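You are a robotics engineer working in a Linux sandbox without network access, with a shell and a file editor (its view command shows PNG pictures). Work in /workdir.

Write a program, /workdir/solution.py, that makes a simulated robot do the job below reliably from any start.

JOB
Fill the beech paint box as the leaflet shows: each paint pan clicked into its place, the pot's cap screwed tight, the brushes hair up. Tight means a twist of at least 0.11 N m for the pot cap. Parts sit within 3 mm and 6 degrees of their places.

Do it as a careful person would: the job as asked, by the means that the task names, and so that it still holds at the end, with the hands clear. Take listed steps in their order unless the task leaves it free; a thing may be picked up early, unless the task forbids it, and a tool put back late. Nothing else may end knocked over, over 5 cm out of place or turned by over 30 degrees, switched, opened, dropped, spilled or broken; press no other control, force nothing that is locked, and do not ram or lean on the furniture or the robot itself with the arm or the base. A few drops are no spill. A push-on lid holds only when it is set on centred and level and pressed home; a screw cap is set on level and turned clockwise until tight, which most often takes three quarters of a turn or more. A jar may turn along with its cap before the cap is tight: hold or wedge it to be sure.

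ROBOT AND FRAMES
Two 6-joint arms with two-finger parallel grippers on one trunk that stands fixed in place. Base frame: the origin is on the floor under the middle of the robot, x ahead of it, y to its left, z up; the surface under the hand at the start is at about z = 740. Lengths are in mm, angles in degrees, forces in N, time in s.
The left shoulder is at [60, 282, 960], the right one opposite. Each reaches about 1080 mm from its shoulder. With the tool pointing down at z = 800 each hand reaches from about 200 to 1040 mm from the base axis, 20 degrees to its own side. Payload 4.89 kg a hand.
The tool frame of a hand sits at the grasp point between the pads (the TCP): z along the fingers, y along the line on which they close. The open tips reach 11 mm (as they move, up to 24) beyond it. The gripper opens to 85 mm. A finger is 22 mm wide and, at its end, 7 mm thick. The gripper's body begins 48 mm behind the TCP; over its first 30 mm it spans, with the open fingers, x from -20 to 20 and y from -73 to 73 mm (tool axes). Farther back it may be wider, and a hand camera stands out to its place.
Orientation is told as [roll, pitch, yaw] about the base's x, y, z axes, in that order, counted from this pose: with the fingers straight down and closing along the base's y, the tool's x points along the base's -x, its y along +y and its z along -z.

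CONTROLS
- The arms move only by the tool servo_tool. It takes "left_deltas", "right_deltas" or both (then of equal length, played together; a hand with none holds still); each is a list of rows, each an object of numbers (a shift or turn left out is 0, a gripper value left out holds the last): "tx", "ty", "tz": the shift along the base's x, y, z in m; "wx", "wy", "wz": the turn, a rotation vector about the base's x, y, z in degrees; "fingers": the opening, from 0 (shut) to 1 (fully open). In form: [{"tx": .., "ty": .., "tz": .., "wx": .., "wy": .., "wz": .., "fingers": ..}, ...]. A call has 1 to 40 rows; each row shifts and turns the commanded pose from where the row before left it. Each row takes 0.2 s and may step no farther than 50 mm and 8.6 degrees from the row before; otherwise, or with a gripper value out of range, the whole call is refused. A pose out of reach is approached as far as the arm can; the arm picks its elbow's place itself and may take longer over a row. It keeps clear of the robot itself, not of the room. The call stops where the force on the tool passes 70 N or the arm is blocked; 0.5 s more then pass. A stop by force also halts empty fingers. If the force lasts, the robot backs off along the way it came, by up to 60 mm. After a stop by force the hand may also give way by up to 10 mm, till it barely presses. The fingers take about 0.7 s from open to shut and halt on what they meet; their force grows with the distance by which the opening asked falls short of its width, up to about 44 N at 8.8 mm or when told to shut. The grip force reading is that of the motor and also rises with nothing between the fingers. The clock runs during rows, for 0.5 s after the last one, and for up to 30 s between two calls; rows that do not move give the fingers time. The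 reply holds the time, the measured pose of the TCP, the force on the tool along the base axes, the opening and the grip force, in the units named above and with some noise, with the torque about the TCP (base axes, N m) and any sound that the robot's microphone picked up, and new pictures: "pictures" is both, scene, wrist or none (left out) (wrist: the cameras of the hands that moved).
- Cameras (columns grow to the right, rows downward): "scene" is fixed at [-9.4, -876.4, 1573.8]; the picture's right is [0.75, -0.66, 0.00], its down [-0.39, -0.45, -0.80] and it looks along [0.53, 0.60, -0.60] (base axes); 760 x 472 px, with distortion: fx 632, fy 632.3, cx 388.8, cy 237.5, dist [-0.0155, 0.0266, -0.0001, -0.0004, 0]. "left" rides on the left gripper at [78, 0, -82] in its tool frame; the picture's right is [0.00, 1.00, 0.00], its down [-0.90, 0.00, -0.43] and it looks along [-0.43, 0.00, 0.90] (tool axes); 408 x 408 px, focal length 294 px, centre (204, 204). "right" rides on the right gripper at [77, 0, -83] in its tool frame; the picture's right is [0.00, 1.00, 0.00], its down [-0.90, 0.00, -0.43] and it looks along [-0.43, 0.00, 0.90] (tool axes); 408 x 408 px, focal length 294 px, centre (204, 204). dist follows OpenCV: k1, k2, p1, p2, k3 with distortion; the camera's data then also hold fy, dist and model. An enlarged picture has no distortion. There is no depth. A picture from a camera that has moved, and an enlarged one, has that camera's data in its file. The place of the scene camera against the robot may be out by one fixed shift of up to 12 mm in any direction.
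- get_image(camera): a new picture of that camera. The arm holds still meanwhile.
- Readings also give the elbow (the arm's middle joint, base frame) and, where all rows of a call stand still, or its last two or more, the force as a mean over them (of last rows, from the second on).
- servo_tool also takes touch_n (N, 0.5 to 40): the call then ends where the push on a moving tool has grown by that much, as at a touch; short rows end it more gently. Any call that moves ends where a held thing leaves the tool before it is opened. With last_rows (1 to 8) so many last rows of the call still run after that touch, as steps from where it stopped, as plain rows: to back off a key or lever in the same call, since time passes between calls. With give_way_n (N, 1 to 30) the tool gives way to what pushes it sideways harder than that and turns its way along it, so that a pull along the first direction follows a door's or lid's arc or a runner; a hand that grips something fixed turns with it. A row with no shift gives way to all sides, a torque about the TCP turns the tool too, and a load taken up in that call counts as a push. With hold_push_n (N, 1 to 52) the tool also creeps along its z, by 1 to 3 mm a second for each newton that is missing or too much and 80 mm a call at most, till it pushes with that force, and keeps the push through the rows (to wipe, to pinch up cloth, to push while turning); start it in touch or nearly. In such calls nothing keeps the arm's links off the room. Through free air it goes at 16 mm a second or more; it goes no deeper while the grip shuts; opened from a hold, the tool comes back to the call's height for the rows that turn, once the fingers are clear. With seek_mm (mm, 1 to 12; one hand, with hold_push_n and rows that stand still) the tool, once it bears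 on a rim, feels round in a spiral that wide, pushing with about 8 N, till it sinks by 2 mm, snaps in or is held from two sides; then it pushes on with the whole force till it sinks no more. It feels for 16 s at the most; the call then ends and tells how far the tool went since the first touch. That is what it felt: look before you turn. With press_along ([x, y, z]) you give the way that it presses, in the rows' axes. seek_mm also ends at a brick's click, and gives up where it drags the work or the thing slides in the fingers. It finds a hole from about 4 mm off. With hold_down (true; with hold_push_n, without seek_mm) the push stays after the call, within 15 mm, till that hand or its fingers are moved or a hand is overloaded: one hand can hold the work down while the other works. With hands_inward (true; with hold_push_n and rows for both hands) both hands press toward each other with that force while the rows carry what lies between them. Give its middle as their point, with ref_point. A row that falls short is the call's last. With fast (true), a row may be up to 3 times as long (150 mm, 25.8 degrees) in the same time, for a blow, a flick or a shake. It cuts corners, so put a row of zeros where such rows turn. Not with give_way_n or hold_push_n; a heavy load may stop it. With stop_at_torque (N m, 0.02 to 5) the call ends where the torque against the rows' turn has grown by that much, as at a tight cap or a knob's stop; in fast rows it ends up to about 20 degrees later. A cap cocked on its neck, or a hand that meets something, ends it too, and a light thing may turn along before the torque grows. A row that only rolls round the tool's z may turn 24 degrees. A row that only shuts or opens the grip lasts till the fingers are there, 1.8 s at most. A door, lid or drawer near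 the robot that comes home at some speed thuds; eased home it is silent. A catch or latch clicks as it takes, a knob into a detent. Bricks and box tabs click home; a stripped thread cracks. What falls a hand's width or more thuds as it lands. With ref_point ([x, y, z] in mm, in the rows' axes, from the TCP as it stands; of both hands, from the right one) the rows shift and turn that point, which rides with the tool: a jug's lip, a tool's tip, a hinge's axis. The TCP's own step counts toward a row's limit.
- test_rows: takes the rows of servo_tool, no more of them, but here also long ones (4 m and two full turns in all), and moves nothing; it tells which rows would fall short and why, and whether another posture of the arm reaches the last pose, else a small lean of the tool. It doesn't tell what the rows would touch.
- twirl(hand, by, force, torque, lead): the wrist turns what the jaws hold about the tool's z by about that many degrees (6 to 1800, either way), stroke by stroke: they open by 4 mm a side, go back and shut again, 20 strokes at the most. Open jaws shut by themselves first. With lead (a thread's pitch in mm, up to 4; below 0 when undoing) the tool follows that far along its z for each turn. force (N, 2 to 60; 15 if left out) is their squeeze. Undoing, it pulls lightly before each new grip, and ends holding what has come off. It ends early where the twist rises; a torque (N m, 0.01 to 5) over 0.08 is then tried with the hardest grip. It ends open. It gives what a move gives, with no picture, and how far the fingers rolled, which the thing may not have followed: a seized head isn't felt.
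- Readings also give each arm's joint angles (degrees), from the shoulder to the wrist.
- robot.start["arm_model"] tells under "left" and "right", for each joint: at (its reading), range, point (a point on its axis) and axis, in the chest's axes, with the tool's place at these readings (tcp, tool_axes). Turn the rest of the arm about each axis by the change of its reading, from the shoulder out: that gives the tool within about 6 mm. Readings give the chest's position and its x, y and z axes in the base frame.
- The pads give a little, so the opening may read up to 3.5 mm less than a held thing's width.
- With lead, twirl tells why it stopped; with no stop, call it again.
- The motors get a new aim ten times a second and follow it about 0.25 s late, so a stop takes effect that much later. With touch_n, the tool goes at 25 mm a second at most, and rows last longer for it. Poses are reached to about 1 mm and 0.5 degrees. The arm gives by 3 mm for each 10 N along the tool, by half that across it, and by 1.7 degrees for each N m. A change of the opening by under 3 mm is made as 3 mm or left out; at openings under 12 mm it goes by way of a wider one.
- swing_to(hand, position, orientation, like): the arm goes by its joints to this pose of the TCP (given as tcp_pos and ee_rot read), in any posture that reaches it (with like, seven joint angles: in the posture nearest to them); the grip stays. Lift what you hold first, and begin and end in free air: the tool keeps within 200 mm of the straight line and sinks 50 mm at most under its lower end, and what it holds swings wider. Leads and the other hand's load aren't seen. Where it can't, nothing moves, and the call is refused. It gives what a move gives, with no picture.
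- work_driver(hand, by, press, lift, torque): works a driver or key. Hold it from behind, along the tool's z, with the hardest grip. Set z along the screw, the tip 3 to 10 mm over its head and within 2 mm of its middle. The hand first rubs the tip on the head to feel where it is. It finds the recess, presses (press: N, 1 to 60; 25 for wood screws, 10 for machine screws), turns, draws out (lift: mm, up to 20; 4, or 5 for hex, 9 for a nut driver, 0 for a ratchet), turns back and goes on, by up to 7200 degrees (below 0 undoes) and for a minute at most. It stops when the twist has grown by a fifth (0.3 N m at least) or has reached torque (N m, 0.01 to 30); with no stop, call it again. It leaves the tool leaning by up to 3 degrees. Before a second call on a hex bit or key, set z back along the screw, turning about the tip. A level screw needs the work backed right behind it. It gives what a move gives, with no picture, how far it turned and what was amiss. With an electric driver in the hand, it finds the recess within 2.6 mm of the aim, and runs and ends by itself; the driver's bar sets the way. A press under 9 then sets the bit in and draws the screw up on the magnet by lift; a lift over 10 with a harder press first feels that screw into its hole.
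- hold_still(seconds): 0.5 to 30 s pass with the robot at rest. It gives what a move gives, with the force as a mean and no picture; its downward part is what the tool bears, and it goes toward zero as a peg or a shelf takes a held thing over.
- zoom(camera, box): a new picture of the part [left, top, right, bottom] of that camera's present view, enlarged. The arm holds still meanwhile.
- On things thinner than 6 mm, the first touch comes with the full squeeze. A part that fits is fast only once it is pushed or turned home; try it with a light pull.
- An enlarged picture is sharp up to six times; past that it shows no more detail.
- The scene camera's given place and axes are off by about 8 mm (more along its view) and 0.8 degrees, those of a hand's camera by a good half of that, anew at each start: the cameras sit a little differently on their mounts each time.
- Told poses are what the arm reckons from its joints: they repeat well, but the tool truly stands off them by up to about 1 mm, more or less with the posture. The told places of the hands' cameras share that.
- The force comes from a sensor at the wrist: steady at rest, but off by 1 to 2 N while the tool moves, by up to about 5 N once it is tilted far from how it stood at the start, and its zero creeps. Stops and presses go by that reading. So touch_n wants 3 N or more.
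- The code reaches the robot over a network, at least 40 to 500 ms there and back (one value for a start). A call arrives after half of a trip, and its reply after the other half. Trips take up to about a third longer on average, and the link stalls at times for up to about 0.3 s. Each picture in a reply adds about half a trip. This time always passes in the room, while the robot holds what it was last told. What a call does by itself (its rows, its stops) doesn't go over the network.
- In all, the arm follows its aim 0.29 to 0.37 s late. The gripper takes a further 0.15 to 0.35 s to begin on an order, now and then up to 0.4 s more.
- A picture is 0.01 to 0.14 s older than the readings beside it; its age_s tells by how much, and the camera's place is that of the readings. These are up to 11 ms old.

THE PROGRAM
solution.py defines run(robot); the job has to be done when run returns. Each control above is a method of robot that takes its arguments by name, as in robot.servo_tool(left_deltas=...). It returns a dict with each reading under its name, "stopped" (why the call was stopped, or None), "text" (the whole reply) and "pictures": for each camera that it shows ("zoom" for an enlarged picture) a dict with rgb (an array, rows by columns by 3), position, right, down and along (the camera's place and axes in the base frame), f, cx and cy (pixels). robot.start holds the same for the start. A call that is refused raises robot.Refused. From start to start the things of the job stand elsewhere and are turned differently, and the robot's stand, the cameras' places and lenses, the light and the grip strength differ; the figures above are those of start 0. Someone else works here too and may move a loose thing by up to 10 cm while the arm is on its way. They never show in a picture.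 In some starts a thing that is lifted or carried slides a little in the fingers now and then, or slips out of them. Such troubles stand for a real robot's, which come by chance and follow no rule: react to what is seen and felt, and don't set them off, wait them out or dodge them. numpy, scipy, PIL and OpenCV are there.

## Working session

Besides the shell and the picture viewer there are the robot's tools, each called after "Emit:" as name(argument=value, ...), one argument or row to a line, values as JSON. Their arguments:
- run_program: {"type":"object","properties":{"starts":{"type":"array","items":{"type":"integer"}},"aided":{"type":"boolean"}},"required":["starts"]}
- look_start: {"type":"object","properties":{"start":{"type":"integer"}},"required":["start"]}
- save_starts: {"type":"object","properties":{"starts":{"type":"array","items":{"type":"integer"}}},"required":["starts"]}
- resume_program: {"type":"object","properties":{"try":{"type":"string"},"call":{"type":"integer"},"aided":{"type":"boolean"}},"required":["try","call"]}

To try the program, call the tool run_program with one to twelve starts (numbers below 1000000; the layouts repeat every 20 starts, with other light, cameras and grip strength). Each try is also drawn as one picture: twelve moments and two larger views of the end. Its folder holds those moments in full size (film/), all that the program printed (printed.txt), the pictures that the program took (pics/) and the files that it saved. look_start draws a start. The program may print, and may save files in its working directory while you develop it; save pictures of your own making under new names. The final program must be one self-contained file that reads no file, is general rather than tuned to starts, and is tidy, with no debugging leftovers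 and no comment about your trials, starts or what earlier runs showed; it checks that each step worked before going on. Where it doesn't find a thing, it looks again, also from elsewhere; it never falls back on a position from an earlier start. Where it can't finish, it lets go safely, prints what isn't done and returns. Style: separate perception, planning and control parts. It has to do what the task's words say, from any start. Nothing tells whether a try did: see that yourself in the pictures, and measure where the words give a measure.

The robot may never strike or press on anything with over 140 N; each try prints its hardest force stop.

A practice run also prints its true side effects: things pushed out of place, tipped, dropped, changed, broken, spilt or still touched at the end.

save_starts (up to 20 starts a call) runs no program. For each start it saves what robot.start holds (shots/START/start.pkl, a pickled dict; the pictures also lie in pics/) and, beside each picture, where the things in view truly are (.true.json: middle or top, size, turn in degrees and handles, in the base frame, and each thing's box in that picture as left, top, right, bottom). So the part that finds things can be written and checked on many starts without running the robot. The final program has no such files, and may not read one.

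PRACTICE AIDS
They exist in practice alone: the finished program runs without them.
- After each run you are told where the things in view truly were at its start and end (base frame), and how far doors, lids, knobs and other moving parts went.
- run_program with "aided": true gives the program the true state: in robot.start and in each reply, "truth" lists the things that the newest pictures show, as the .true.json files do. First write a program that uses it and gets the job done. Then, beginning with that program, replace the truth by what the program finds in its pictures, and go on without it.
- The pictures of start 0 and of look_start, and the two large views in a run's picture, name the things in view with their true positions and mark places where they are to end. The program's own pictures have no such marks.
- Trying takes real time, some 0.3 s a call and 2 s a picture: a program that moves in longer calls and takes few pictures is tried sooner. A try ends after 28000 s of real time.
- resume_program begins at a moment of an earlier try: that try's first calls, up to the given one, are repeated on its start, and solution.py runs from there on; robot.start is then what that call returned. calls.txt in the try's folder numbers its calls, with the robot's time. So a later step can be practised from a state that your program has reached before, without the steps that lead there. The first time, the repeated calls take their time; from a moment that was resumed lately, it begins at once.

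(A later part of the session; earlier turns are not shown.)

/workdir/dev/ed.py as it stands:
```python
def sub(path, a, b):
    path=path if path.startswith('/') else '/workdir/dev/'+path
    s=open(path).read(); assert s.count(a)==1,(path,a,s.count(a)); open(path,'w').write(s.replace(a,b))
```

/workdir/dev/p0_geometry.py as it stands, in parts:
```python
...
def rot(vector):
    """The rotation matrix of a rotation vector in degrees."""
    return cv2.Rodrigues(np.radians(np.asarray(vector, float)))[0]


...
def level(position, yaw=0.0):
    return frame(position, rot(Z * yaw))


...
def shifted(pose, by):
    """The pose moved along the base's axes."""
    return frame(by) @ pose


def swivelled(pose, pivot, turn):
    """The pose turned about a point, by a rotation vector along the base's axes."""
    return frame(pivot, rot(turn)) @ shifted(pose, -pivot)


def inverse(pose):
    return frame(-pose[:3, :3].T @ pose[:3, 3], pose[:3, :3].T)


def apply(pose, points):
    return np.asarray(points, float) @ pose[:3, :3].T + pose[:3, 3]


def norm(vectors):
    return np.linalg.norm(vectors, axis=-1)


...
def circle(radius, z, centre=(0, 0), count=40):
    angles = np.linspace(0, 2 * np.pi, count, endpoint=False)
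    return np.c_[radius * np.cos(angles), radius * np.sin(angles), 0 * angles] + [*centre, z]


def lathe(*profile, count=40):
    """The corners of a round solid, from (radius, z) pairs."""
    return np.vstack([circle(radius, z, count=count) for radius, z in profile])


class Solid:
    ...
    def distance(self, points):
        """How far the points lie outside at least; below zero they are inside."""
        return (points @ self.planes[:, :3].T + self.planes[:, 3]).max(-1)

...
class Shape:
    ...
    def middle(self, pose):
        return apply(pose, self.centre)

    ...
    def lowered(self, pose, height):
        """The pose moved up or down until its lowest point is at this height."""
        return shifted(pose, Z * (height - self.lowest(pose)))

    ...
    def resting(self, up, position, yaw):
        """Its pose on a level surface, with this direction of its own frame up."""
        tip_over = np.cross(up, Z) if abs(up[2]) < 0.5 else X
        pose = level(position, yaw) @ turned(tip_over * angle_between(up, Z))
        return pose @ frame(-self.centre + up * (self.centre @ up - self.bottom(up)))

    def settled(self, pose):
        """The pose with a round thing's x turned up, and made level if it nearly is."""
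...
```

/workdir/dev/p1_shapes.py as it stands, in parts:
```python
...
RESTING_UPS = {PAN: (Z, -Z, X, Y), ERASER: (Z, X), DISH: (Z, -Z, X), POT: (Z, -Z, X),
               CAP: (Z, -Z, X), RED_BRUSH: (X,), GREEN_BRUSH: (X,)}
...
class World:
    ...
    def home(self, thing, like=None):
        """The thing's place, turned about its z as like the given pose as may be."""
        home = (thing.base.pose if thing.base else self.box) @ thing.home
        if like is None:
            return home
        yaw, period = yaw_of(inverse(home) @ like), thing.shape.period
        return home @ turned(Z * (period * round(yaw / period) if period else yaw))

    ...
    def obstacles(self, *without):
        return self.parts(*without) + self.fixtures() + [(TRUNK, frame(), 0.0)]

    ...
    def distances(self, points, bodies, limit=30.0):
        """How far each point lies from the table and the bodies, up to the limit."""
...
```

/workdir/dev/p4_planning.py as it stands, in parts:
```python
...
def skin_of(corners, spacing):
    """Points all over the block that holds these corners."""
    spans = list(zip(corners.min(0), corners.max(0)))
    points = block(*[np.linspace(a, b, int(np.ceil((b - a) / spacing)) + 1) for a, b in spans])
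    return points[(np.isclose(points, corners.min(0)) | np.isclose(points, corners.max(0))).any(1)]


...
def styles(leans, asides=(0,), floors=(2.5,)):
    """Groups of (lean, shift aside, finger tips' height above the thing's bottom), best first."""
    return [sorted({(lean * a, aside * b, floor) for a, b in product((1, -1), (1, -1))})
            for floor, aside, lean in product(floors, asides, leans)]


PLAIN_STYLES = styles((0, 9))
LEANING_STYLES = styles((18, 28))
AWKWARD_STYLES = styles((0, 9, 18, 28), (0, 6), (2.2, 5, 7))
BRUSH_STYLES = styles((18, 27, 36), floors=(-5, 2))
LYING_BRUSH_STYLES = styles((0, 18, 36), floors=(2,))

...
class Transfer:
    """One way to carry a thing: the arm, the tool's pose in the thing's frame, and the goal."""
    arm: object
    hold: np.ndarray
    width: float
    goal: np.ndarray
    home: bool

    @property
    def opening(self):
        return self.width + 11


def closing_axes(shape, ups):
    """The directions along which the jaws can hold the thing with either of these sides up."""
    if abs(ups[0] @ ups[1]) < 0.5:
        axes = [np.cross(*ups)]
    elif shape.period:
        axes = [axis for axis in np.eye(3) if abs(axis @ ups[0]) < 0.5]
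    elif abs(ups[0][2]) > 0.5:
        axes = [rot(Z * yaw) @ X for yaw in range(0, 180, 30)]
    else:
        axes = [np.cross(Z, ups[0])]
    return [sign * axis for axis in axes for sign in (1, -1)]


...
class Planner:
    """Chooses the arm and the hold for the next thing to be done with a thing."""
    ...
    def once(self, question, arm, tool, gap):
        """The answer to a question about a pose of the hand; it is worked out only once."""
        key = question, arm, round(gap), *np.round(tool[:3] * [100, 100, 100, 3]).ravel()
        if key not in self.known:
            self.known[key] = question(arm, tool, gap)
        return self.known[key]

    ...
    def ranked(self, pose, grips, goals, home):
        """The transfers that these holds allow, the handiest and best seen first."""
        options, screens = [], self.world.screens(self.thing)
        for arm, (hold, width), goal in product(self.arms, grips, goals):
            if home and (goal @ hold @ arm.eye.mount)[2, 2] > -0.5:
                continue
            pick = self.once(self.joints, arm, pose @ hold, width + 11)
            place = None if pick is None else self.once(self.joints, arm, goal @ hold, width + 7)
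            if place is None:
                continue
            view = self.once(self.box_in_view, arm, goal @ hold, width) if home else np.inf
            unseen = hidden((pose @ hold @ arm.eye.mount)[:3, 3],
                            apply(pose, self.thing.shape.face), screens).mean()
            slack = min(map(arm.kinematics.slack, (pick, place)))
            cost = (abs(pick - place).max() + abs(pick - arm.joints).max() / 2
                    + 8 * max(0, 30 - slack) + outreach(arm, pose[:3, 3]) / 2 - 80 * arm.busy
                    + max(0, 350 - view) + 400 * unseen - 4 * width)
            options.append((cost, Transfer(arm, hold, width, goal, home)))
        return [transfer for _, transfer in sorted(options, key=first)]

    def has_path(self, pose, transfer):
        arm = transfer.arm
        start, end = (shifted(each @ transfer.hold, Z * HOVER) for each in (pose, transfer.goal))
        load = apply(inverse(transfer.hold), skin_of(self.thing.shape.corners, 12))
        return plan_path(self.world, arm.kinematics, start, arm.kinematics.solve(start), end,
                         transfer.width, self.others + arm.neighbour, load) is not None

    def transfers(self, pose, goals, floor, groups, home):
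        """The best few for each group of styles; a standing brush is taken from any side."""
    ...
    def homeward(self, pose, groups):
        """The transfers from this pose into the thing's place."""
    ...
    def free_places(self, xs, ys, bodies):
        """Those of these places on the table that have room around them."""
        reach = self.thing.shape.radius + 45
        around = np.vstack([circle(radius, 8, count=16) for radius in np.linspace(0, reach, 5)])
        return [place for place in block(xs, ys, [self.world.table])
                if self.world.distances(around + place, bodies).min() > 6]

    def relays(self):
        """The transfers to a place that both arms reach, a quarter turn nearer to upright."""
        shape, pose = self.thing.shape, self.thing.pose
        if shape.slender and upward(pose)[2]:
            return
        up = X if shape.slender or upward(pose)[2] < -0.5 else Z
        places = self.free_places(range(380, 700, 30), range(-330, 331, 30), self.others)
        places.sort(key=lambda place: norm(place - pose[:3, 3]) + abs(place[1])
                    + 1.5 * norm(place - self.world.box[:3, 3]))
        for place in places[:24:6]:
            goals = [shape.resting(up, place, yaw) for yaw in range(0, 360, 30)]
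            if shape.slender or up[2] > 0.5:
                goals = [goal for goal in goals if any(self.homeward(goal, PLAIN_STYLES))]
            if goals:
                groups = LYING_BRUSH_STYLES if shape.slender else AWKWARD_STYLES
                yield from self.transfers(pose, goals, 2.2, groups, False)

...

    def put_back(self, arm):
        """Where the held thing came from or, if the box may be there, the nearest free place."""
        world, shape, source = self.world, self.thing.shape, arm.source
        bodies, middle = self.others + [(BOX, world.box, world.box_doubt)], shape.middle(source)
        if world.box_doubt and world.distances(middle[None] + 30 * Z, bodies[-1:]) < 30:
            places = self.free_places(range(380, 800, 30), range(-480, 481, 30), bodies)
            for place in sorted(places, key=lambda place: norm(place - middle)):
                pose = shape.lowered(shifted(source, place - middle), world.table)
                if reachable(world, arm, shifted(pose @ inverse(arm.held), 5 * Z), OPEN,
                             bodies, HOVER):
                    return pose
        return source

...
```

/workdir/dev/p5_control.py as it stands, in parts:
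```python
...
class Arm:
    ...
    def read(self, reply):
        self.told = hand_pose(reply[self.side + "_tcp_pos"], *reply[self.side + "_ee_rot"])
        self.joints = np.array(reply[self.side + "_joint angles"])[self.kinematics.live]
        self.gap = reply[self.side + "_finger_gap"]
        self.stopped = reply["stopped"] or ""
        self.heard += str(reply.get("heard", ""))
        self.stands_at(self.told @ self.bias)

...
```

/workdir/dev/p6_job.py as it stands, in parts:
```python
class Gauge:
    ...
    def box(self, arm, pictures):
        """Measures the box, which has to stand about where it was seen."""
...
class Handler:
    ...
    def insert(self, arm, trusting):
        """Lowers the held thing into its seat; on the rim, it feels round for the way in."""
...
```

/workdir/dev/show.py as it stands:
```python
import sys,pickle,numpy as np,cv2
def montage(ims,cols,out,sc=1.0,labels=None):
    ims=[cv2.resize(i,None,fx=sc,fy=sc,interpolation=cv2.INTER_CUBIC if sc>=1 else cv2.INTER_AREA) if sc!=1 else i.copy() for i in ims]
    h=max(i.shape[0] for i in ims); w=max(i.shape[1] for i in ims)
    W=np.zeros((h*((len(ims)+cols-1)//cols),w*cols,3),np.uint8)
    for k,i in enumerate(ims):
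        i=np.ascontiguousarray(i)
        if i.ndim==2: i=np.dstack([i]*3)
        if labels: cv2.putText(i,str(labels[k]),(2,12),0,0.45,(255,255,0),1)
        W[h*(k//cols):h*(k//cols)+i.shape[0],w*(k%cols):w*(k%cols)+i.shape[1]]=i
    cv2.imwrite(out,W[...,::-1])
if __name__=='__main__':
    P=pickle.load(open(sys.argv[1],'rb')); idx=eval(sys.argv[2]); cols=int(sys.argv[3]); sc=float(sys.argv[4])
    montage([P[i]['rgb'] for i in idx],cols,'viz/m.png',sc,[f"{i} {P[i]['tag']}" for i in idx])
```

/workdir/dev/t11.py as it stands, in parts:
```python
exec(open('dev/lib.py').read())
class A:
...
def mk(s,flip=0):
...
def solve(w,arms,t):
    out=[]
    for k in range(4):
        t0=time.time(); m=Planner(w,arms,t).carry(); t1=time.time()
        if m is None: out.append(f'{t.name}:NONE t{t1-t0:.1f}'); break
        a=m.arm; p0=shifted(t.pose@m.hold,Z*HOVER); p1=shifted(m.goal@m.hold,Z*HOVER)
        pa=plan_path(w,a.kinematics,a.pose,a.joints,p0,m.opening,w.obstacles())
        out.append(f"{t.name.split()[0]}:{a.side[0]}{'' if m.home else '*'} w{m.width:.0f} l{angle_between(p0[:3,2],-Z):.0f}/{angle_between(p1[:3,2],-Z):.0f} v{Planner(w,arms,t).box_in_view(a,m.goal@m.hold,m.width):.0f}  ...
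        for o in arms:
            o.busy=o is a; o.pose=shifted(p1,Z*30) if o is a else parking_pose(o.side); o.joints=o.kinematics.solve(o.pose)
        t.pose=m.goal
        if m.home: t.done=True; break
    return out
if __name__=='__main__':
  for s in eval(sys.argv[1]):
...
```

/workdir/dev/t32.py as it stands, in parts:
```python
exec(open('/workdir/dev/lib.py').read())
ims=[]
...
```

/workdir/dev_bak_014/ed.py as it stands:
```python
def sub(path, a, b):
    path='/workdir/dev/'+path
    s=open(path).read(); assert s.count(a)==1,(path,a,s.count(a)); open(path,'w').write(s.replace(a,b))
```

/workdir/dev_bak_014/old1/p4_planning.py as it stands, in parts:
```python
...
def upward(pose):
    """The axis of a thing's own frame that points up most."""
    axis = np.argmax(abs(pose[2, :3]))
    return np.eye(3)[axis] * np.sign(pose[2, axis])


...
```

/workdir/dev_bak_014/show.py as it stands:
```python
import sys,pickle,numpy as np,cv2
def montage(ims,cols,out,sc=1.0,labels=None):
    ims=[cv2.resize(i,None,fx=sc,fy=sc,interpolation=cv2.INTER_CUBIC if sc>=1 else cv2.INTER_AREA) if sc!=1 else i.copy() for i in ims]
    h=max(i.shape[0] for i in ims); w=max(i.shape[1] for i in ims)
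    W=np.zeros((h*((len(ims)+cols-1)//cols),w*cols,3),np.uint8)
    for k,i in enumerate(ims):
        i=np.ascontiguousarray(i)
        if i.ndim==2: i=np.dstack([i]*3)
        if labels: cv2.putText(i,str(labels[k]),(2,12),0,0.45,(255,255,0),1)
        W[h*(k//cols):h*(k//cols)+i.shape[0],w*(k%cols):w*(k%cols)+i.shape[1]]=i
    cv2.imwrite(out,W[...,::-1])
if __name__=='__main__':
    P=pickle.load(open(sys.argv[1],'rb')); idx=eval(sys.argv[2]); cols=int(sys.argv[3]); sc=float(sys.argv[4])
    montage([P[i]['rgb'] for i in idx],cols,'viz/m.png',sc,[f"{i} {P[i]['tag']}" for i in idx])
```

```bash
cd /workdir; for r in runs/01[3-6]_start*; do echo "== $r"; grep -E "slip|TROUBLE|locate" $r/log.txt | grep -v brush | cut -c1-175 | head -14; done 2>&1 | head -150
```

```text
== runs/013_start0
[228s p78] TROUBLE yellow pan the arm did not get where it was sent
[245s p84] locate yellow pan evidence 293 [691.84 -93.9  767.  ] up [0. 0. 1.]
[266s p87] locate yellow pan evidence 290 [692.03 -94.   766.99] up [-0.  0.  1.]
[282s p88] TROUBLE yellow pan the arm did not get where it was sent
[296s p94] locate yellow pan evidence 291 [691.99 -93.98 767.17] up [ 0. -0.  1.]
[317s p97] locate yellow pan evidence 290 [691.89 -93.87 767.2 ] up [0. 0. 1.]
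[332s p98] TROUBLE yellow pan the arm did not get where it was sent
[347s p104] locate yellow pan evidence 291 [691.99 -93.9  767.15] up [ 0. -0.  1.]
[368s p107] locate yellow pan evidence 291 [691.96 -93.93 767.34] up [ 0. -0.  1.]
[384s p108] TROUBLE yellow pan the arm did not get where it was sent
[470s p146] locate yellow pan evidence 0 [ 762.2  -272.98  743.25] up [-0.17 -0.01  0.98]
[491s p150] locate yellow pan evidence 0 [ 762.39 -272.65  744.02] up [-0.2   0.    0.98]
[534s p159] locate yellow pan evidence 160 [692.23 -93.74 767.15] up [-0.03  0.    1.  ]
[543s p159] TROUBLE yellow pan the arm did not get where it was sent
== runs/013_start1
[383s p129] TROUBLE green pan it slid in the fingers
[404s p133] TROUBLE green pan the arm did not get where it was sent
[404s p133] TROUBLE green pan there is no clear way for the arm
[404s p133] TROUBLE green pan there is no clear way for the arm
[404s p133] TROUBLE green pan there is no clear way for the arm
[404s p133] TROUBLE green pan there is no clear way for the arm
[404s p133] TROUBLE green pan there is no clear way for the arm
[404s p133] TROUBLE green pan there is no clear way for the arm
[404s p133] TROUBLE green pan there is no clear way for the arm
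[412s p133] TROUBLE beige pan the arm did not get where it was sent
[416s p133] TROUBLE beige pan the arm did not get where it was sent
[418s p133] TROUBLE beige pan the arm did not get where it was sent
[419s p133] TROUBLE beige pan the arm did not get where it was sent
[421s p133] TROUBLE beige pan the arm did not get where it was sent
== runs/013_start2
[206s p83] TROUBLE yellow pan the arm did not get where it was sent
[218s p89] locate yellow pan evidence 291 [681.58  78.29 767.03] up [ 0.01 -0.01  1.  ]
[238s p92] locate yellow pan evidence 257 [681.61  78.27 767.04] up [0. 0. 1.]
[253s p93] TROUBLE yellow pan the arm did not get where it was sent
[266s p99] locate yellow pan evidence 294 [681.74  78.18 767.11] up [-0.02  0.01  1.  ]
[286s p102] locate yellow pan evidence 215 [681.34  78.62 766.3 ] up [ 0. -0.  1.]
[301s p103] TROUBLE yellow pan the arm did not get where it was sent
[313s p109] locate yellow pan evidence 286 [681.58  78.06 766.91] up [-0.01  0.01  1.  ]
[333s p112] locate yellow pan evidence 232 [681.71  78.45 766.9 ] up [-0.    0.01  1.  ]
[347s p113] TROUBLE yellow pan the arm did not get where it was sent
[430s p152] locate yellow pan evidence 15 [ 601.72 -177.35  745.49] up [-0.62 -0.07 -0.78]
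[430s p152] TROUBLE yellow pan no hand can get at it
[449s p158] locate yellow pan evidence 40 [ 612.18 -156.8   755.24] up [ 0.94 -0.   -0.33]
[470s p161] locate yellow pan evidence 22 [ 619.15 -179.32  761.57] up [ 0.9   0.   -0.43]
== runs/014_start0
[237s p83] TROUBLE orange pan it slid in the fingers
[269s p89] locate orange pan evidence 261 [778.52 236.42 746.28] up [ 0.   -0.01  1.  ]
[291s p92] locate orange pan evidence 310 [778.43 236.18 745.98] up [-0. -0.  1.]
[528s p146] slip [747.4, 113.1, 819.6] [0.3, 0.1, -72.0] F [-0.3, 0.4, 0.1] M [-0.1, -0.04, 0.01] gap 0.0 34.1 | stopped in row 10 (left hand): the held thing left the tool; t
[528s p146] TROUBLE green pan it slipped out of the fingers
[544s p152] locate green pan evidence 249 [785.4  163.05 746.23] up [-0.    0.01  1.  ]
[564s p155] locate green pan evidence 284 [785.5  163.18 746.18] up [0. 0. 1.]
[819s p217] TROUBLE pot it slid in the fingers
[850s p223] locate pot evidence 358 [ 884.71 -343.24  761.09] up [0.01 0.   1.  ]
[869s p226] locate pot evidence 291 [ 884.81 -343.21  761.1 ] up [0.01 0.   1.  ]
== runs/014_start1
[370s p130] TROUBLE green pan it is not where it was
[384s p136] locate green pan evidence 223 [373.33  22.75 745.06] up [-0.01  0.01  1.  ]
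[402s p139] locate green pan evidence 292 [373.52  23.01 745.42] up [0. 0. 1.]
[520s p170] TROUBLE grey pan it slid in the fingers
[525s p170] slip [739.7, 251.5, 819.7] [0.2, -0.5, -30.2] F [0.3, -0.1, -0.5] M [0.05, 0.05, -0.02] gap 0.0 23.7 | stopped in row 13 (left hand): the held thing left the tool;
[539s p176] locate grey pan evidence 262 [722.34 198.74 745.5 ] up [-0. -0.  1.]
[558s p179] locate grey pan evidence 301 [722.73 198.71 745.16] up [0.01 0.   1.  ]
[712s p218] TROUBLE cap it slid in the fingers
[742s p224] locate cap evidence 245 [ 857.24 -448.51  747.19] up [0.02 0.02 1.  ]
[756s p227] locate cap evidence 173 [ 857.13 -448.5   747.62] up [0.01 0.01 1.  ]
== runs/014_start2
== runs/014_start3
[225s p94] TROUBLE pink pan the fingers did not get hold of it
[235s p99] TROUBLE pink pan there is no clear way for the arm
[253s p108] locate pink pan evidence 0 [ 593.88 -164.49  743.46] up [-0.03 -0.08  1.  ]
[268s p112] locate pink pan evidence 0 [ 594.06 -164.7   744.26] up [-0.06 -0.08  1.  ]
[284s p116] locate pink pan evidence 238 [421.37 235.53 745.22] up [0. 0. 1.]
[410s p157] TROUBLE green pan it slid in the fingers
[440s p163] locate green pan evidence 97 [689.89 128.87 745.05] up [-0.06  0.01  1.  ]
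[457s p166] locate green pan evidence 262 [690.24 128.58 745.49] up [0.   0.01 1.  ]
[474s p170] TROUBLE green pan it slid in the fingers
[504s p176] locate green pan evidence 111 [690.19 128.75 745.5 ] up [-0.06 -0.02  1.  ]
[521s p179] locate green pan evidence 257 [690.5  128.87 745.41] up [0. 0. 1.]
[539s p183] TROUBLE green pan it slid in the fingers
[569s p189] locate green pan evidence 99 [690.43 129.97 745.05] up [-0.06  0.04  1.  ]
[586s p192] locate green pan evidence 252 [690.63 129.6  745.57] up [ 0.   -0.01  1.  ]
== runs/015_start0
[197s p74] slip [691.4, -91.7, 839.1] [-0.3, 0.5, -79.1] F [0.3, 0.2, 0.0] M [-0.06, 0.03, 0.01] gap 0.0 33.0 | stopped in row 19 (left hand): the held thing left the tool; th
[197s p74] TROUBLE yellow pan it slipped out of the fingers
[214s p80] locate yellow pan evidence 0 [716.96 -81.09 759.05] up [ 0.   -0.02  1.  ]
[226s p83] locate yellow pan evidence 292 [706.96 -57.35 768.18] up [-0.    0.23  0.97]
[246s p86] locate yellow pan evidence 255 [707.06 -57.18 768.03] up [-0.01  0.24  0.97]
[335s p98] slip [689.0, -64.6, 838.0] [0.2, 0.5, -78.0] F [0.3, 0.1, 0.3] M [-0.03, 0.03, 0.01] gap 0.0 23.4 | stopped in row 12 (left hand): the held thing left the tool; the
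[335s p98] TROUBLE orange pan it slipped out of the fingers
[352s p104] locate orange pan evidence 12 [692.57 -93.69 773.57] up [-0.02 -0.42  0.91]
[364s p107] locate orange pan evidence 306 [708.33  -5.13 770.22] up [ 0. -0.  1.]
[383s p110] locate orange pan evidence 319 [708.31  -5.08 769.9 ] up [-0. -0.  1.]
[833s p220] TROUBLE pot it slid in the fingers
== runs/015_start3
[157s p76] TROUBLE yellow pan the box is not where it was
[186s p85] TROUBLE yellow pan the box is not where it was
== runs/016_start10
== runs/016_start11
== runs/016_start12
[274s p100] TROUBLE purple pan the fingers did not get hold of it
[287s p106] locate purple pan evidence 85 [743.81 349.19 745.42] up [-0.01 -0.    1.  ]
[305s p109] locate purple pan evidence 272 [743.89 349.26 745.92] up [0. 0. 1.]
== runs/016_start13
== runs/016_start14
[189s p72] slip [729.3, 127.6, 838.9] [0.1, 0.2, -88.3] F [0.6, 1.0, -0.6] M [-0.17, 0.09, 0.0] gap 0.0 23.1 | stopped in row 8 (left hand): the held thing left the tool; the 
[189s p72] TROUBLE yellow pan it slipped out of the fingers
[200s p78] locate yellow pan evidence 0 [729.08 115.58 760.91] up [-0.05  0.06  1.  ]
[213s p81] locate yellow pan evidence 99 [760.18 190.63 746.47] up [ 0.01  0.01 -1.  ]
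[232s p84] locate yellow pan evidence 164 [759.99 190.61 746.31] up [ 0.    0.01 -1.  ]
[379s p113] TROUBLE pink pan it slid in the fingers
[588s p163] slip [802.2, 95.2, 852.5] [0.0, 8.5, 52.4] F [1.0, 0.0, -0.2] M [0.04, 0.15, 0.01] gap 0.0 21.4 | stopped in row 5 (left hand): the held thing left the tool; the c
[588s p163] TROUBLE brown pan it slipped out of the fingers
[600s p169] locate brown pan evidence 107 [870.93 100.68 746.3 ] up [-0.  0. -1.]
[621s p172] locate brown pan evidence 154 [871.03 100.82 746.2 ] up [ 0.  0. -1.]
[621s p172] TROUBLE brown pan no hand can get at it
[639s p178] locate brown pan evidence 113 [871.03 100.82 746.31] up [ 0.  0. -1.]
[658s p181] locate brown pan evidence 143 [870.82 100.91 746.2 ] up [ 0.01  0.01 -1.  ]
[658s p181] TROUBLE brown pan no hand can get at it
== runs/016_start15
[170s p74] slip [645.4, 214.9, 825.7] [0.1, 0.0, -35.7] F [-0.5, 0.4, 0.3] M [-0.06, -0.07, -0.03] gap 0.0 26.3 | stopped in row 5 (left hand): the held thing left the tool; t
[170s p74] TROUBLE yellow pan it slipped out of the fingers
[182s p80] locate yellow pan evidence 177 [616.39 266.68 745.76] up [ 0.05 -0.01  1.  ]
[200s p83] locate yellow pan evidence 279 [616.35 266.84 746.67] up [ 0. -0.  1.]
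```

```bash
cd /workdir; cat > dev/t40.py <<'EOF'
# random drop poses -> is there a plan?   t40.py seed count kinds
import sys
_a=sys.argv; sys.argv=['x','[]']; exec(open('/workdir/dev/t11.py').read().replace("'dev/lib.py'","'/workdir/dev/lib.py'")); sys.argv=_a
from scipy.optimize import minimize
def surf(shape):
    p=skin_of(shape.corners,2.5); d=np.min([s.distance(p) for s in shape.solids],0)
    return np.vstack([p[d<.3],shape.corners]) if not shape.slender else lathe(*[(4,z) for z in range(0,130,3)],count=8)
def drop_to(w,t,pose,pts,bodies):
    pose=t.shape.lowered(pose,w.table+75)
    for _ in range(40):
        d=w.distances(apply(pose,pts),bodies,80).min()
        if d<.1: break
        pose=shifted(pose,-Z*d)
    return pose
def sample_case(seed,kinds):
    rng=np.random.default_rng(seed); s=int(rng.integers(10)); w,arms=mk(s,0)
    cand=[i for i,t in enumerate(w.things) if t.shape.kind.split()[-1] in kinds]; k=int(rng.choice(cand))
    for i,t in enumerate(w.things):
        t.lost=False
        if i<k: t.pose=w.home(t); t.done=True
    t=w.things[k]
    if t.pose is None: t.pose=level([rng.uniform(450,750),rng.uniform(-450,-200) if k>11 else rng.uniform(200,400),740])
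    a,b=t.shape.middle(t.pose),t.shape.middle(w.home(t)); u=rng.uniform(0,1)
    c=a+(b-a)*u+np.r_[rng.normal(0,35,2),0]
    ups=RESTING_UPS[t.shape]; pr={4:[.45,.35,.15,.05],3:[.5,.3,.2],2:[.6,.4],1:[1]}[len(ups)]
    up=ups[rng.choice(len(ups),p=pr)]
    pose=t.shape.resting(up,[*c[:2],w.table],rng.uniform(0,360)); pts=surf(t.shape)
    bodies=[(s_,p_,0.) for s_,p_,_ in w.obstacles(t)]; local=apply(inverse(w.box),c)
    onbox=abs(local[0])<122 and abs(local[1])<73
    if not onbox and not t.shape.slender:
        free=lambda p: w.distances(apply(shifted(p,Z*.3),pts),bodies).min()>.1
        for r in range(0,120,1):
            f=[p for p in (shifted(pose,d) for d in circle(r,0,count=12)) if free(p)]
            if f: pose=f[0]; break
    else:
        m=t.shape.middle(pose)
        cost=lambda v: t.shape.middle(drop_to(w,t,swivelled(pose,m,np.r_[v,0]),pts,bodies))[2]+.002*norm(v)
        v=minimize(cost,[0,0],method='Nelder-Mead',options=dict(initial_simplex=[[0,0],[6,0],[0,6]],maxfev=60)).x
        pose=drop_to(w,t,swivelled(pose,m,np.r_[v,0]),pts,bodies)
    t.pose=t.shape.settled(pose)
    return s,w,arms,t
def where(w,t):
    m=t.shape.middle(t.pose); return f"{t.name} box{apply(inverse(w.box),m).round()} leaf{apply(inverse(w.leaflet),m)[:2].round()} up{t.pose[2,:3].round(1)}"
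if __name__=='__main__':
  bad=0; n=0
  for seed in eval(sys.argv[1]):
    s,w,arms,t=sample_case(seed,sys.argv[2].split(',')); d=where(w,t); t0=time.time(); o=solve(w,arms,t); n+=1
    if not t.done: bad+=1
    if not t.done or time.time()-t0>25: print(seed,'L',s,d,' | '.join(o),flush=True)
  print('bad',bad,'of',n)
EOF
sed -i 's/for k in range(4):/for k in range(5):/' dev/t11.py
export OMP_NUM_THREADS=1 OPENBLAS_NUM_THREADS=1; (timeout 560 python3 dev/t40.py "range(0,150)" pan > /tmp/a.txt 2>&1 &) ; timeout 560 python3 dev/t40.py "range(200,290)" eraser,dish,pot,cap,brush > /tmp/b.txt 2>&1; sleep 5; cut -c1-220 /tmp/a.txt /tmp/b.txt
```

```text
2 L 8 pink pan box[-65. 127.   5.] leaf[-135.  150.] up[-0. -0. -1.] pink pan:NONE t0.7
6 L 4 teal pan box[ -1. -24.  29.] leaf[-302.    2.] up[-0. -0. -1.] teal pan:NONE t0.8
18 L 8 purple pan box[-8. 89. 15.] leaf[-173.   94.] up[-0.  1. -0.] purple pan:NONE t3.1
23 L 0 beige pan box[-33. -11.  33.] leaf[-193.    8.] up[-0.2  0.4 -0.9] beige pan:NONE t0.7
30 L 1 red pan box[-182.    0.    5.] leaf[-142.  309.] up[-0. -0. -1.] red pan:NONE t0.8
34 L 0 yellow pan box[ -41. -101.    5.] leaf[-103.   17.] up[-0. -0. -1.] yellow pan:NONE t0.7
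40 L 5 beige pan box[-101.   94.    5.] leaf[-197.  138.] up[-0. -0. -1.] beige pan:NONE t0.7
41 L 6 black pan box[  15. -105.    5.] leaf[-332.   27.] up[ 0. -0. -1.] black pan:NONE t0.7
52 L 9 green pan box[-137.   50.    5.] leaf[-294.  104.] up[-0. -0. -1.] green pan:NONE t0.7
59 L 7 green pan box[-11.  36.  31.] leaf[-291.    3.] up[-0.7 -0.   0.7] green pan:NONE t3.0
60 L 1 pink pan box[-162.  281.    9.] leaf[138. 292.] up[ 1. -0. -0.] pink pan:NONE t2.8
69 L 0 teal pan box[ 97. -93.   5.] leaf[-136.  151.] up[ 0. -0. -1.] teal pan:NONE t0.8
88 L 5 red pan box[-126.   99.    5.] leaf[-204.  162.] up[-0. -0. -1.] red:l* w30 l45/45 v0 p18 t0.3 | red pan:NONE t7.2
89 L 8 teal pan box[-143.   18.    5.] leaf[-244.  229.] up[ 0. -0. -1.] teal pan:NONE t0.8
91 L 7 pink pan box[-63.  25.  40.] leaf[-345.   -2.] up[ 1. -0. -0.] pink pan:NONE t2.9
93 L 9 black pan box[-29.  53.  35.] leaf[-191.   73.] up[-0.  1.  0.] black pan:NONE t2.9
101 L 3 black pan box[-139.  -49.    9.] leaf[-203.  125.] up[ 1. -0. -0.] black pan:NONE t3.1
113 L 2 yellow pan box[-139.  -68.    5.] leaf[-55. 197.] up[ 0. -0. -1.] yellow pan:NONE t0.7
116 L 2 red pan box[-72.  24.  36.] leaf[-94.  90.] up[ 0. -0. -1.] red pan:NONE t0.7
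118 L 3 black pan box[-166.  116.    5.] leaf[-40. 164.] up[-0. -0. -1.] black pan:NONE t0.7
120 L 3 grey pan box[-50.  -9.  33.] leaf[-157.   39.] up[-0.4  0.4 -0.9] grey pan:NONE t0.6
131 L 4 green pan box[-81.  35.  35.] leaf[-364.   79.] up[-0.   1.  -0.1] green pan:NONE t3.2
133 L 5 black pan box[-92. 120.   9.] leaf[-170.  142.] up[ 1.  0. -0.] black pan:NONE t3.0
136 L 9 orange pan box[-19. 357.   9.] leaf[-84. 358.] up[ 1. -0. -0.] orange pan:NONE t4.0
148 L 0 green pan box[  69. -211.    5.] leaf[-15. 145.] up[ 0. -0.  1.] green pan:NONE t5.9
bad 25 of 150
203 L 3 red brush box[46. 32. 43.] leaf[-110.  -54.] up[ 1.   0.  -0.1] red brush:NONE t4.7
206 L 5 green brush box[143.  48.   4.] leaf[-127. -101.] up[ 1.  0. -0.] green brush:NONE t5.3
210 L 2 red brush box[-82.  81.  18.] leaf[-68.  38.] up[1.  0.  0.2] red brush:NONE t5.0
213 L 1 cap box[276.  10.  17.] leaf[-128. -148.] up[ 1. -0. -0.] cap:NONE t17.6
215 L 8 green brush box[212. 144.  20.] leaf[-119. -126.] up[1.  0.  0.3] green brush:NONE t5.0
219 L 1 red brush box[71. 52. 47.] leaf[-88.  57.] up[ 1. -0. -0.] red brush:NONE t4.5
222 L 4 pot box[130. -98.  18.] leaf[-195. -104.] up[ 1. -0. -0.] pot:NONE t2.8
223 L 3 green brush box[117.   2.  24.] leaf[-135. -127.] up[1. 0. 0.] green brush:NONE t4.8
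239 L 8 eraser box[160. 244.  21.] leaf[-18. -74.] up[ 1. -0. -0.] eraser:NONE t2.8
248 L 5 cap box[143.  43.  17.] leaf[-131. -103.] up[ 1.  0. -0.] cap:NONE t18.0
252 L 8 cap box[93. 57. 49.] leaf[-206.   -7.] up[ 0.8  0.  -0.5] cap:NONE t17.3
256 L 4 red brush box[-21.  58.  36.] leaf[-300.   87.] up[ 1.  0. -0.] red brush:NONE t5.5
258 L 5 pot box[149.  26.  22.] leaf[-144. -116.] up[-0. -0. -1.] pot:r* w36 l45/45 v0 p10 t0.4 | pot:NONE t5.5
262 L 7 green brush box[ 40. -90.  16.] leaf[-257. -128.] up[ 1.   0.  -0.2] green brush:NONE t5.4
264 L 1 pot box[202.   8.  22.] leaf[-131.  -74.] up[-0. -0. -1.] pot:NONE t0.7
267 L 5 cap box[246. -67.   7.] leaf[-183. -245.] up[-0.  0. -1.] cap:NONE t1.2
273 L 1 dish box[ 106. -102.   24.] leaf[-242.   20.] up[ 1. -0. -0.] dish:NONE t16.7
284 L 2 cap box[46. 63. 27.] leaf[-197.   20.] up[-0.  0. -1.] cap:NONE t1.4
287 L 9 green brush box[-13.  35.  24.] leaf[-181.   51.] up[ 1. -0. -0.] green brush:NONE t4.5
bad 19 of 90
```

```bash
cd /workdir; cat > dev/e.py <<'EOF'
import sys; sys.path.insert(0,'/workdir/dev')
from ed import sub
s=open('/workdir/dev/p4_planning.py').read()
a=s.index('    def relays(self):'); b=s.index('    def put_back(self, arm):')
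s=s[:a]+'''    def next_up(self, pose):
        """The side to have up after a quarter turn toward the way that it is taken home."""
        return X if self.thing.shape.slender or upward(pose)[2] < -0.5 else Z

    def rests(self, place, up):
        return [self.thing.shape.resting(up, place, yaw) for yaw in range(0, 360, 30)]

    def leads_on(self, pose, place):
        """Whether the next step would be easy from this pose at that place."""
        up = self.next_up(pose)
        if up @ upward(pose) > 0.5:
            return any(self.homeward(pose, PLAIN_STYLES))
        return any(self.transfers(pose, self.rests(place, up), 2.2, PLAIN_STYLES, False))

    def relays(self, up):
        """The transfers to a free place that both arms reach, to lie there with this side up."""
        shape, pose = self.thing.shape, self.thing.pose
        if shape.slender and upward(pose)[2]:
            return
        places = self.free_places(range(380, 700, 30), range(-330, 331, 30), self.others)
        places.sort(key=lambda place: norm(place - pose[:3, 3]) + abs(place[1])
                    + 1.5 * norm(place - self.world.box[:3, 3]))
        for place in places[:36:6]:
            goals = [goal for goal in self.rests(place, up) if self.leads_on(goal, place)]
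            if goals:
                groups = LYING_BRUSH_STYLES if shape.slender else AWKWARD_STYLES
                yield from self.transfers(pose, goals, 2.2, groups, False)

    def carry(self, afresh=False):
        """Straight home if that is easy; else, or to start afresh, by way of a free place."""
        pose = self.thing.pose
        direct, relays = self.homeward(pose, PLAIN_STYLES), self.relays(self.next_up(pose))
        ways = chain(*((relays, direct) if afresh else (direct, relays)),
                     self.homeward(pose, LEANING_STYLES), self.relays(upward(pose)))
        return next((transfer for transfer in ways if self.has_path(pose, transfer)), None)

'''+s[b:]
open('/workdir/dev/p4_planning.py','w').write(s)
sub('p4_planning.py','''    elif shape.period:
        axes = [axis for axis in np.eye(3) if abs(axis @ ups[0]) < 0.5]
    elif abs(ups[0][2]) > 0.5:
        axes = [rot(Z * yaw) @ X for yaw in range(0, 180, 30)]
    else:
        axes = [np.cross(Z, ups[0])]
''','''    elif ups[0][2] and not shape.period:
        axes = [rot(Z * yaw) @ X for yaw in range(0, 180, 30)]
    else:
        axes = [axis for axis in np.eye(3) if axis @ ups[0] == 0 and axis @ shape.size < 60]
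''')
sub('p4_planning.py','''LYING_BRUSH_STYLES = styles((0, 18, 36), floors=(2,))''','''LYING_BRUSH_STYLES = styles((0, 18, 35), (0, 18, 34), (2, 4))''')
sub('p4_planning.py','''    @property
    def opening(self):
        return self.width + 11
''','''    @property
    def opening(self):
        return self.width + (11 if self.home else 7)
''')
sub('p4_planning.py','''            pick = self.once(self.joints, arm, pose @ hold, width + 11)
''','''            transfer = Transfer(arm, hold, width, goal, home)
            pick = self.once(self.joints, arm, pose @ hold, transfer.opening)
''')
sub('p4_planning.py','''options.append((cost, Transfer(arm, hold, width, goal, home)))''','''options.append((cost, transfer))''')
EOF
python3 dev/e.py
export OMP_NUM_THREADS=1 OPENBLAS_NUM_THREADS=1; (timeout 560 python3 dev/t40.py "range(0,150)" pan > /tmp/a.txt 2>&1 &) ; timeout 560 python3 dev/t40.py "range(200,290)" eraser,dish,pot,cap,brush > /tmp/b.txt 2>&1; sleep 5; cut -c1-220 /tmp/a.txt /tmp/b.txt
```

```text
210 L 2 red brush box[-82.  81.  18.] leaf[-68.  38.] up[1.  0.  0.2] red brush:NONE t8.6
213 L 1 cap box[276.  10.  17.] leaf[-128. -148.] up[ 1. -0. -0.] cap:NONE t36.5
248 L 5 cap box[143.  43.  17.] leaf[-131. -103.] up[ 1.  0. -0.] cap:r* w14 l0/0 v127 p15 t26.6 | cap:l* w34 l45/45 v138 p16 t5.9 | cap:l w34 l0/0 v659 p6 t1.7
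252 L 8 cap box[93. 57. 49.] leaf[-206.   -7.] up[ 0.8  0.  -0.5] cap:l* w34 l33/0 v122 p24 t29.6 | cap:l* w34 l45/45 v490 p6 t6.3 | cap:l w34 l0/0 v658 p6 t1.6
262 L 7 green brush box[ 40. -90.  16.] leaf[-257. -128.] up[ 1.   0.  -0.2] green brush:NONE t9.8
267 L 5 cap box[246. -67.   7.] leaf[-183. -245.] up[-0.  0. -1.] cap:NONE t36.9
273 L 1 dish box[ 106. -102.   24.] leaf[-242.   20.] up[ 1. -0. -0.] dish:r* w17 l0/0 v171 p10 t27.1 | dish:r* w48 l45/45 v77 p13 t5.8 | dish:r w48 l0/0 v769 p6 t1.6
bad 4 of 90
```

```bash
cd /workdir; cat /tmp/a.txt; cat > dev/t41.py <<'EOF'
import sys
_b=sys.argv; sys.argv=['x','[]','']; exec(open('/workdir/dev/t40.py').read()); sys.argv=_b
s,w,arms,t=sample_case(int(sys.argv[1]),sys.argv[2].split(',')); print(where(w,t),t.shape.middle(t.pose),w.box[:3,3],w.leaflet[:3,3])
p=Planner(w,arms,t)
places=p.free_places(range(380,700,30),range(-330,331,30),p.others); print(len(places))
places.sort(key=lambda place: norm(place-t.pose[:3,3])+abs(place[1])+1.5*norm(place-w.box[:3,3]))
for up in (p.next_up(t.pose),upward(t.pose)):
  for place in places[:36:6]:
    t0=time.time(); g=[goal for goal in p.rests(place,up) if p.leads_on(goal,place)]
    n=list(p.transfers(t.pose,g,2.2,AWKWARD_STYLES[:4],False)) if g else []
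    print(up,place,len(g),len(n),[p.has_path(t.pose,x) for x in n[:3]],round(time.time()-t0,1))
EOF
export OMP_NUM_THREADS=1; python3 dev/t41.py 213 eraser,dish,pot,cap,brush;python3 dev/t41.py 267 eraser,dish,pot,cap,brush; cat /tmp/a.txt
```

```text
131 L 4 green pan box[-81.  35.  35.] leaf[-364.   79.] up[-0.   1.  -0.1] green pan:NONE t16.6
bad 0 of 0
cap box[276.  10.  17.] leaf[-128. -148.] up[ 1. -0. -0.] [ 696.962 -335.428  757.1  ] [682. -60. 740.] [ 824. -186.  740.]
179
[0. 0. 1.] [530. -60. 740.] 12 0 [] 6.2
[0. 0. 1.] [500. -30. 740.] 12 0 [] 4.0
[0. 0. 1.] [ 500. -120.  740.] 12 0 [] 4.0
[0. 0. 1.] [ 530. -210.  740.] 12 0 [] 3.9
[0. 0. 1.] [530.  60. 740.] 12 0 [] 4.1
[0. 0. 1.] [ 500. -210.  740.] 12 0 [] 3.9
[1. 0. 0.] [530. -60. 740.] 12 0 [] 1.8
[1. 0. 0.] [500. -30. 740.] 12 0 [] 1.2
[1. 0. 0.] [ 500. -120.  740.] 12 0 [] 1.2
[1. 0. 0.] [ 530. -210.  740.] 12 0 [] 1.1
[1. 0. 0.] [530.  60. 740.] 12 0 [] 1.2
[1. 0. 0.] [ 500. -210.  740.] 12 0 [] 1.1
bad 0 of 0
cap box[246. -67.   7.] leaf[-183. -245.] up[-0.  0. -1.] [ 564.778 -275.435  747.   ] [517. -25. 740.] [752. -34. 740.]
94
[1. 0. 0.] [380. -90. 740.] 12 0 [] 2.0
[1. 0. 0.] [ 380. -150.  740.] 10 0 [] 1.2
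[1. 0. 0.] [ 380. -210.  740.] 9 0 [] 1.1
[1. 0. 0.] [ 410. -270.  740.] 9 0 [] 1.1
[1. 0. 0.] [650. 150. 740.] 10 0 [] 1.5
[1. 0. 0.] [590. 180. 740.] 11 0 [] 1.7
[-0. -0. -1.] [380. -90. 740.] 12 0 [] 3.7
[-0. -0. -1.] [ 380. -150.  740.] 10 0 [] 1.2
[-0. -0. -1.] [ 380. -210.  740.] 9 0 [] 1.4
[-0. -0. -1.] [ 410. -270.  740.] 9 0 [] 1.2
[-0. -0. -1.] [650. 150. 740.] 10 0 [] 1.5
[-0. -0. -1.] [590. 180. 740.] 11 0 [] 1.6
131 L 4 green pan box[-81.  35.  35.] leaf[-364.   79.] up[-0.   1.  -0.1] green pan:NONE t16.6
148 L 0 green pan box[  69. -211.    5.] leaf[-15. 145.] up[ 0. -0.  1.] green pan:NONE t7.5
bad 2 of 150
```

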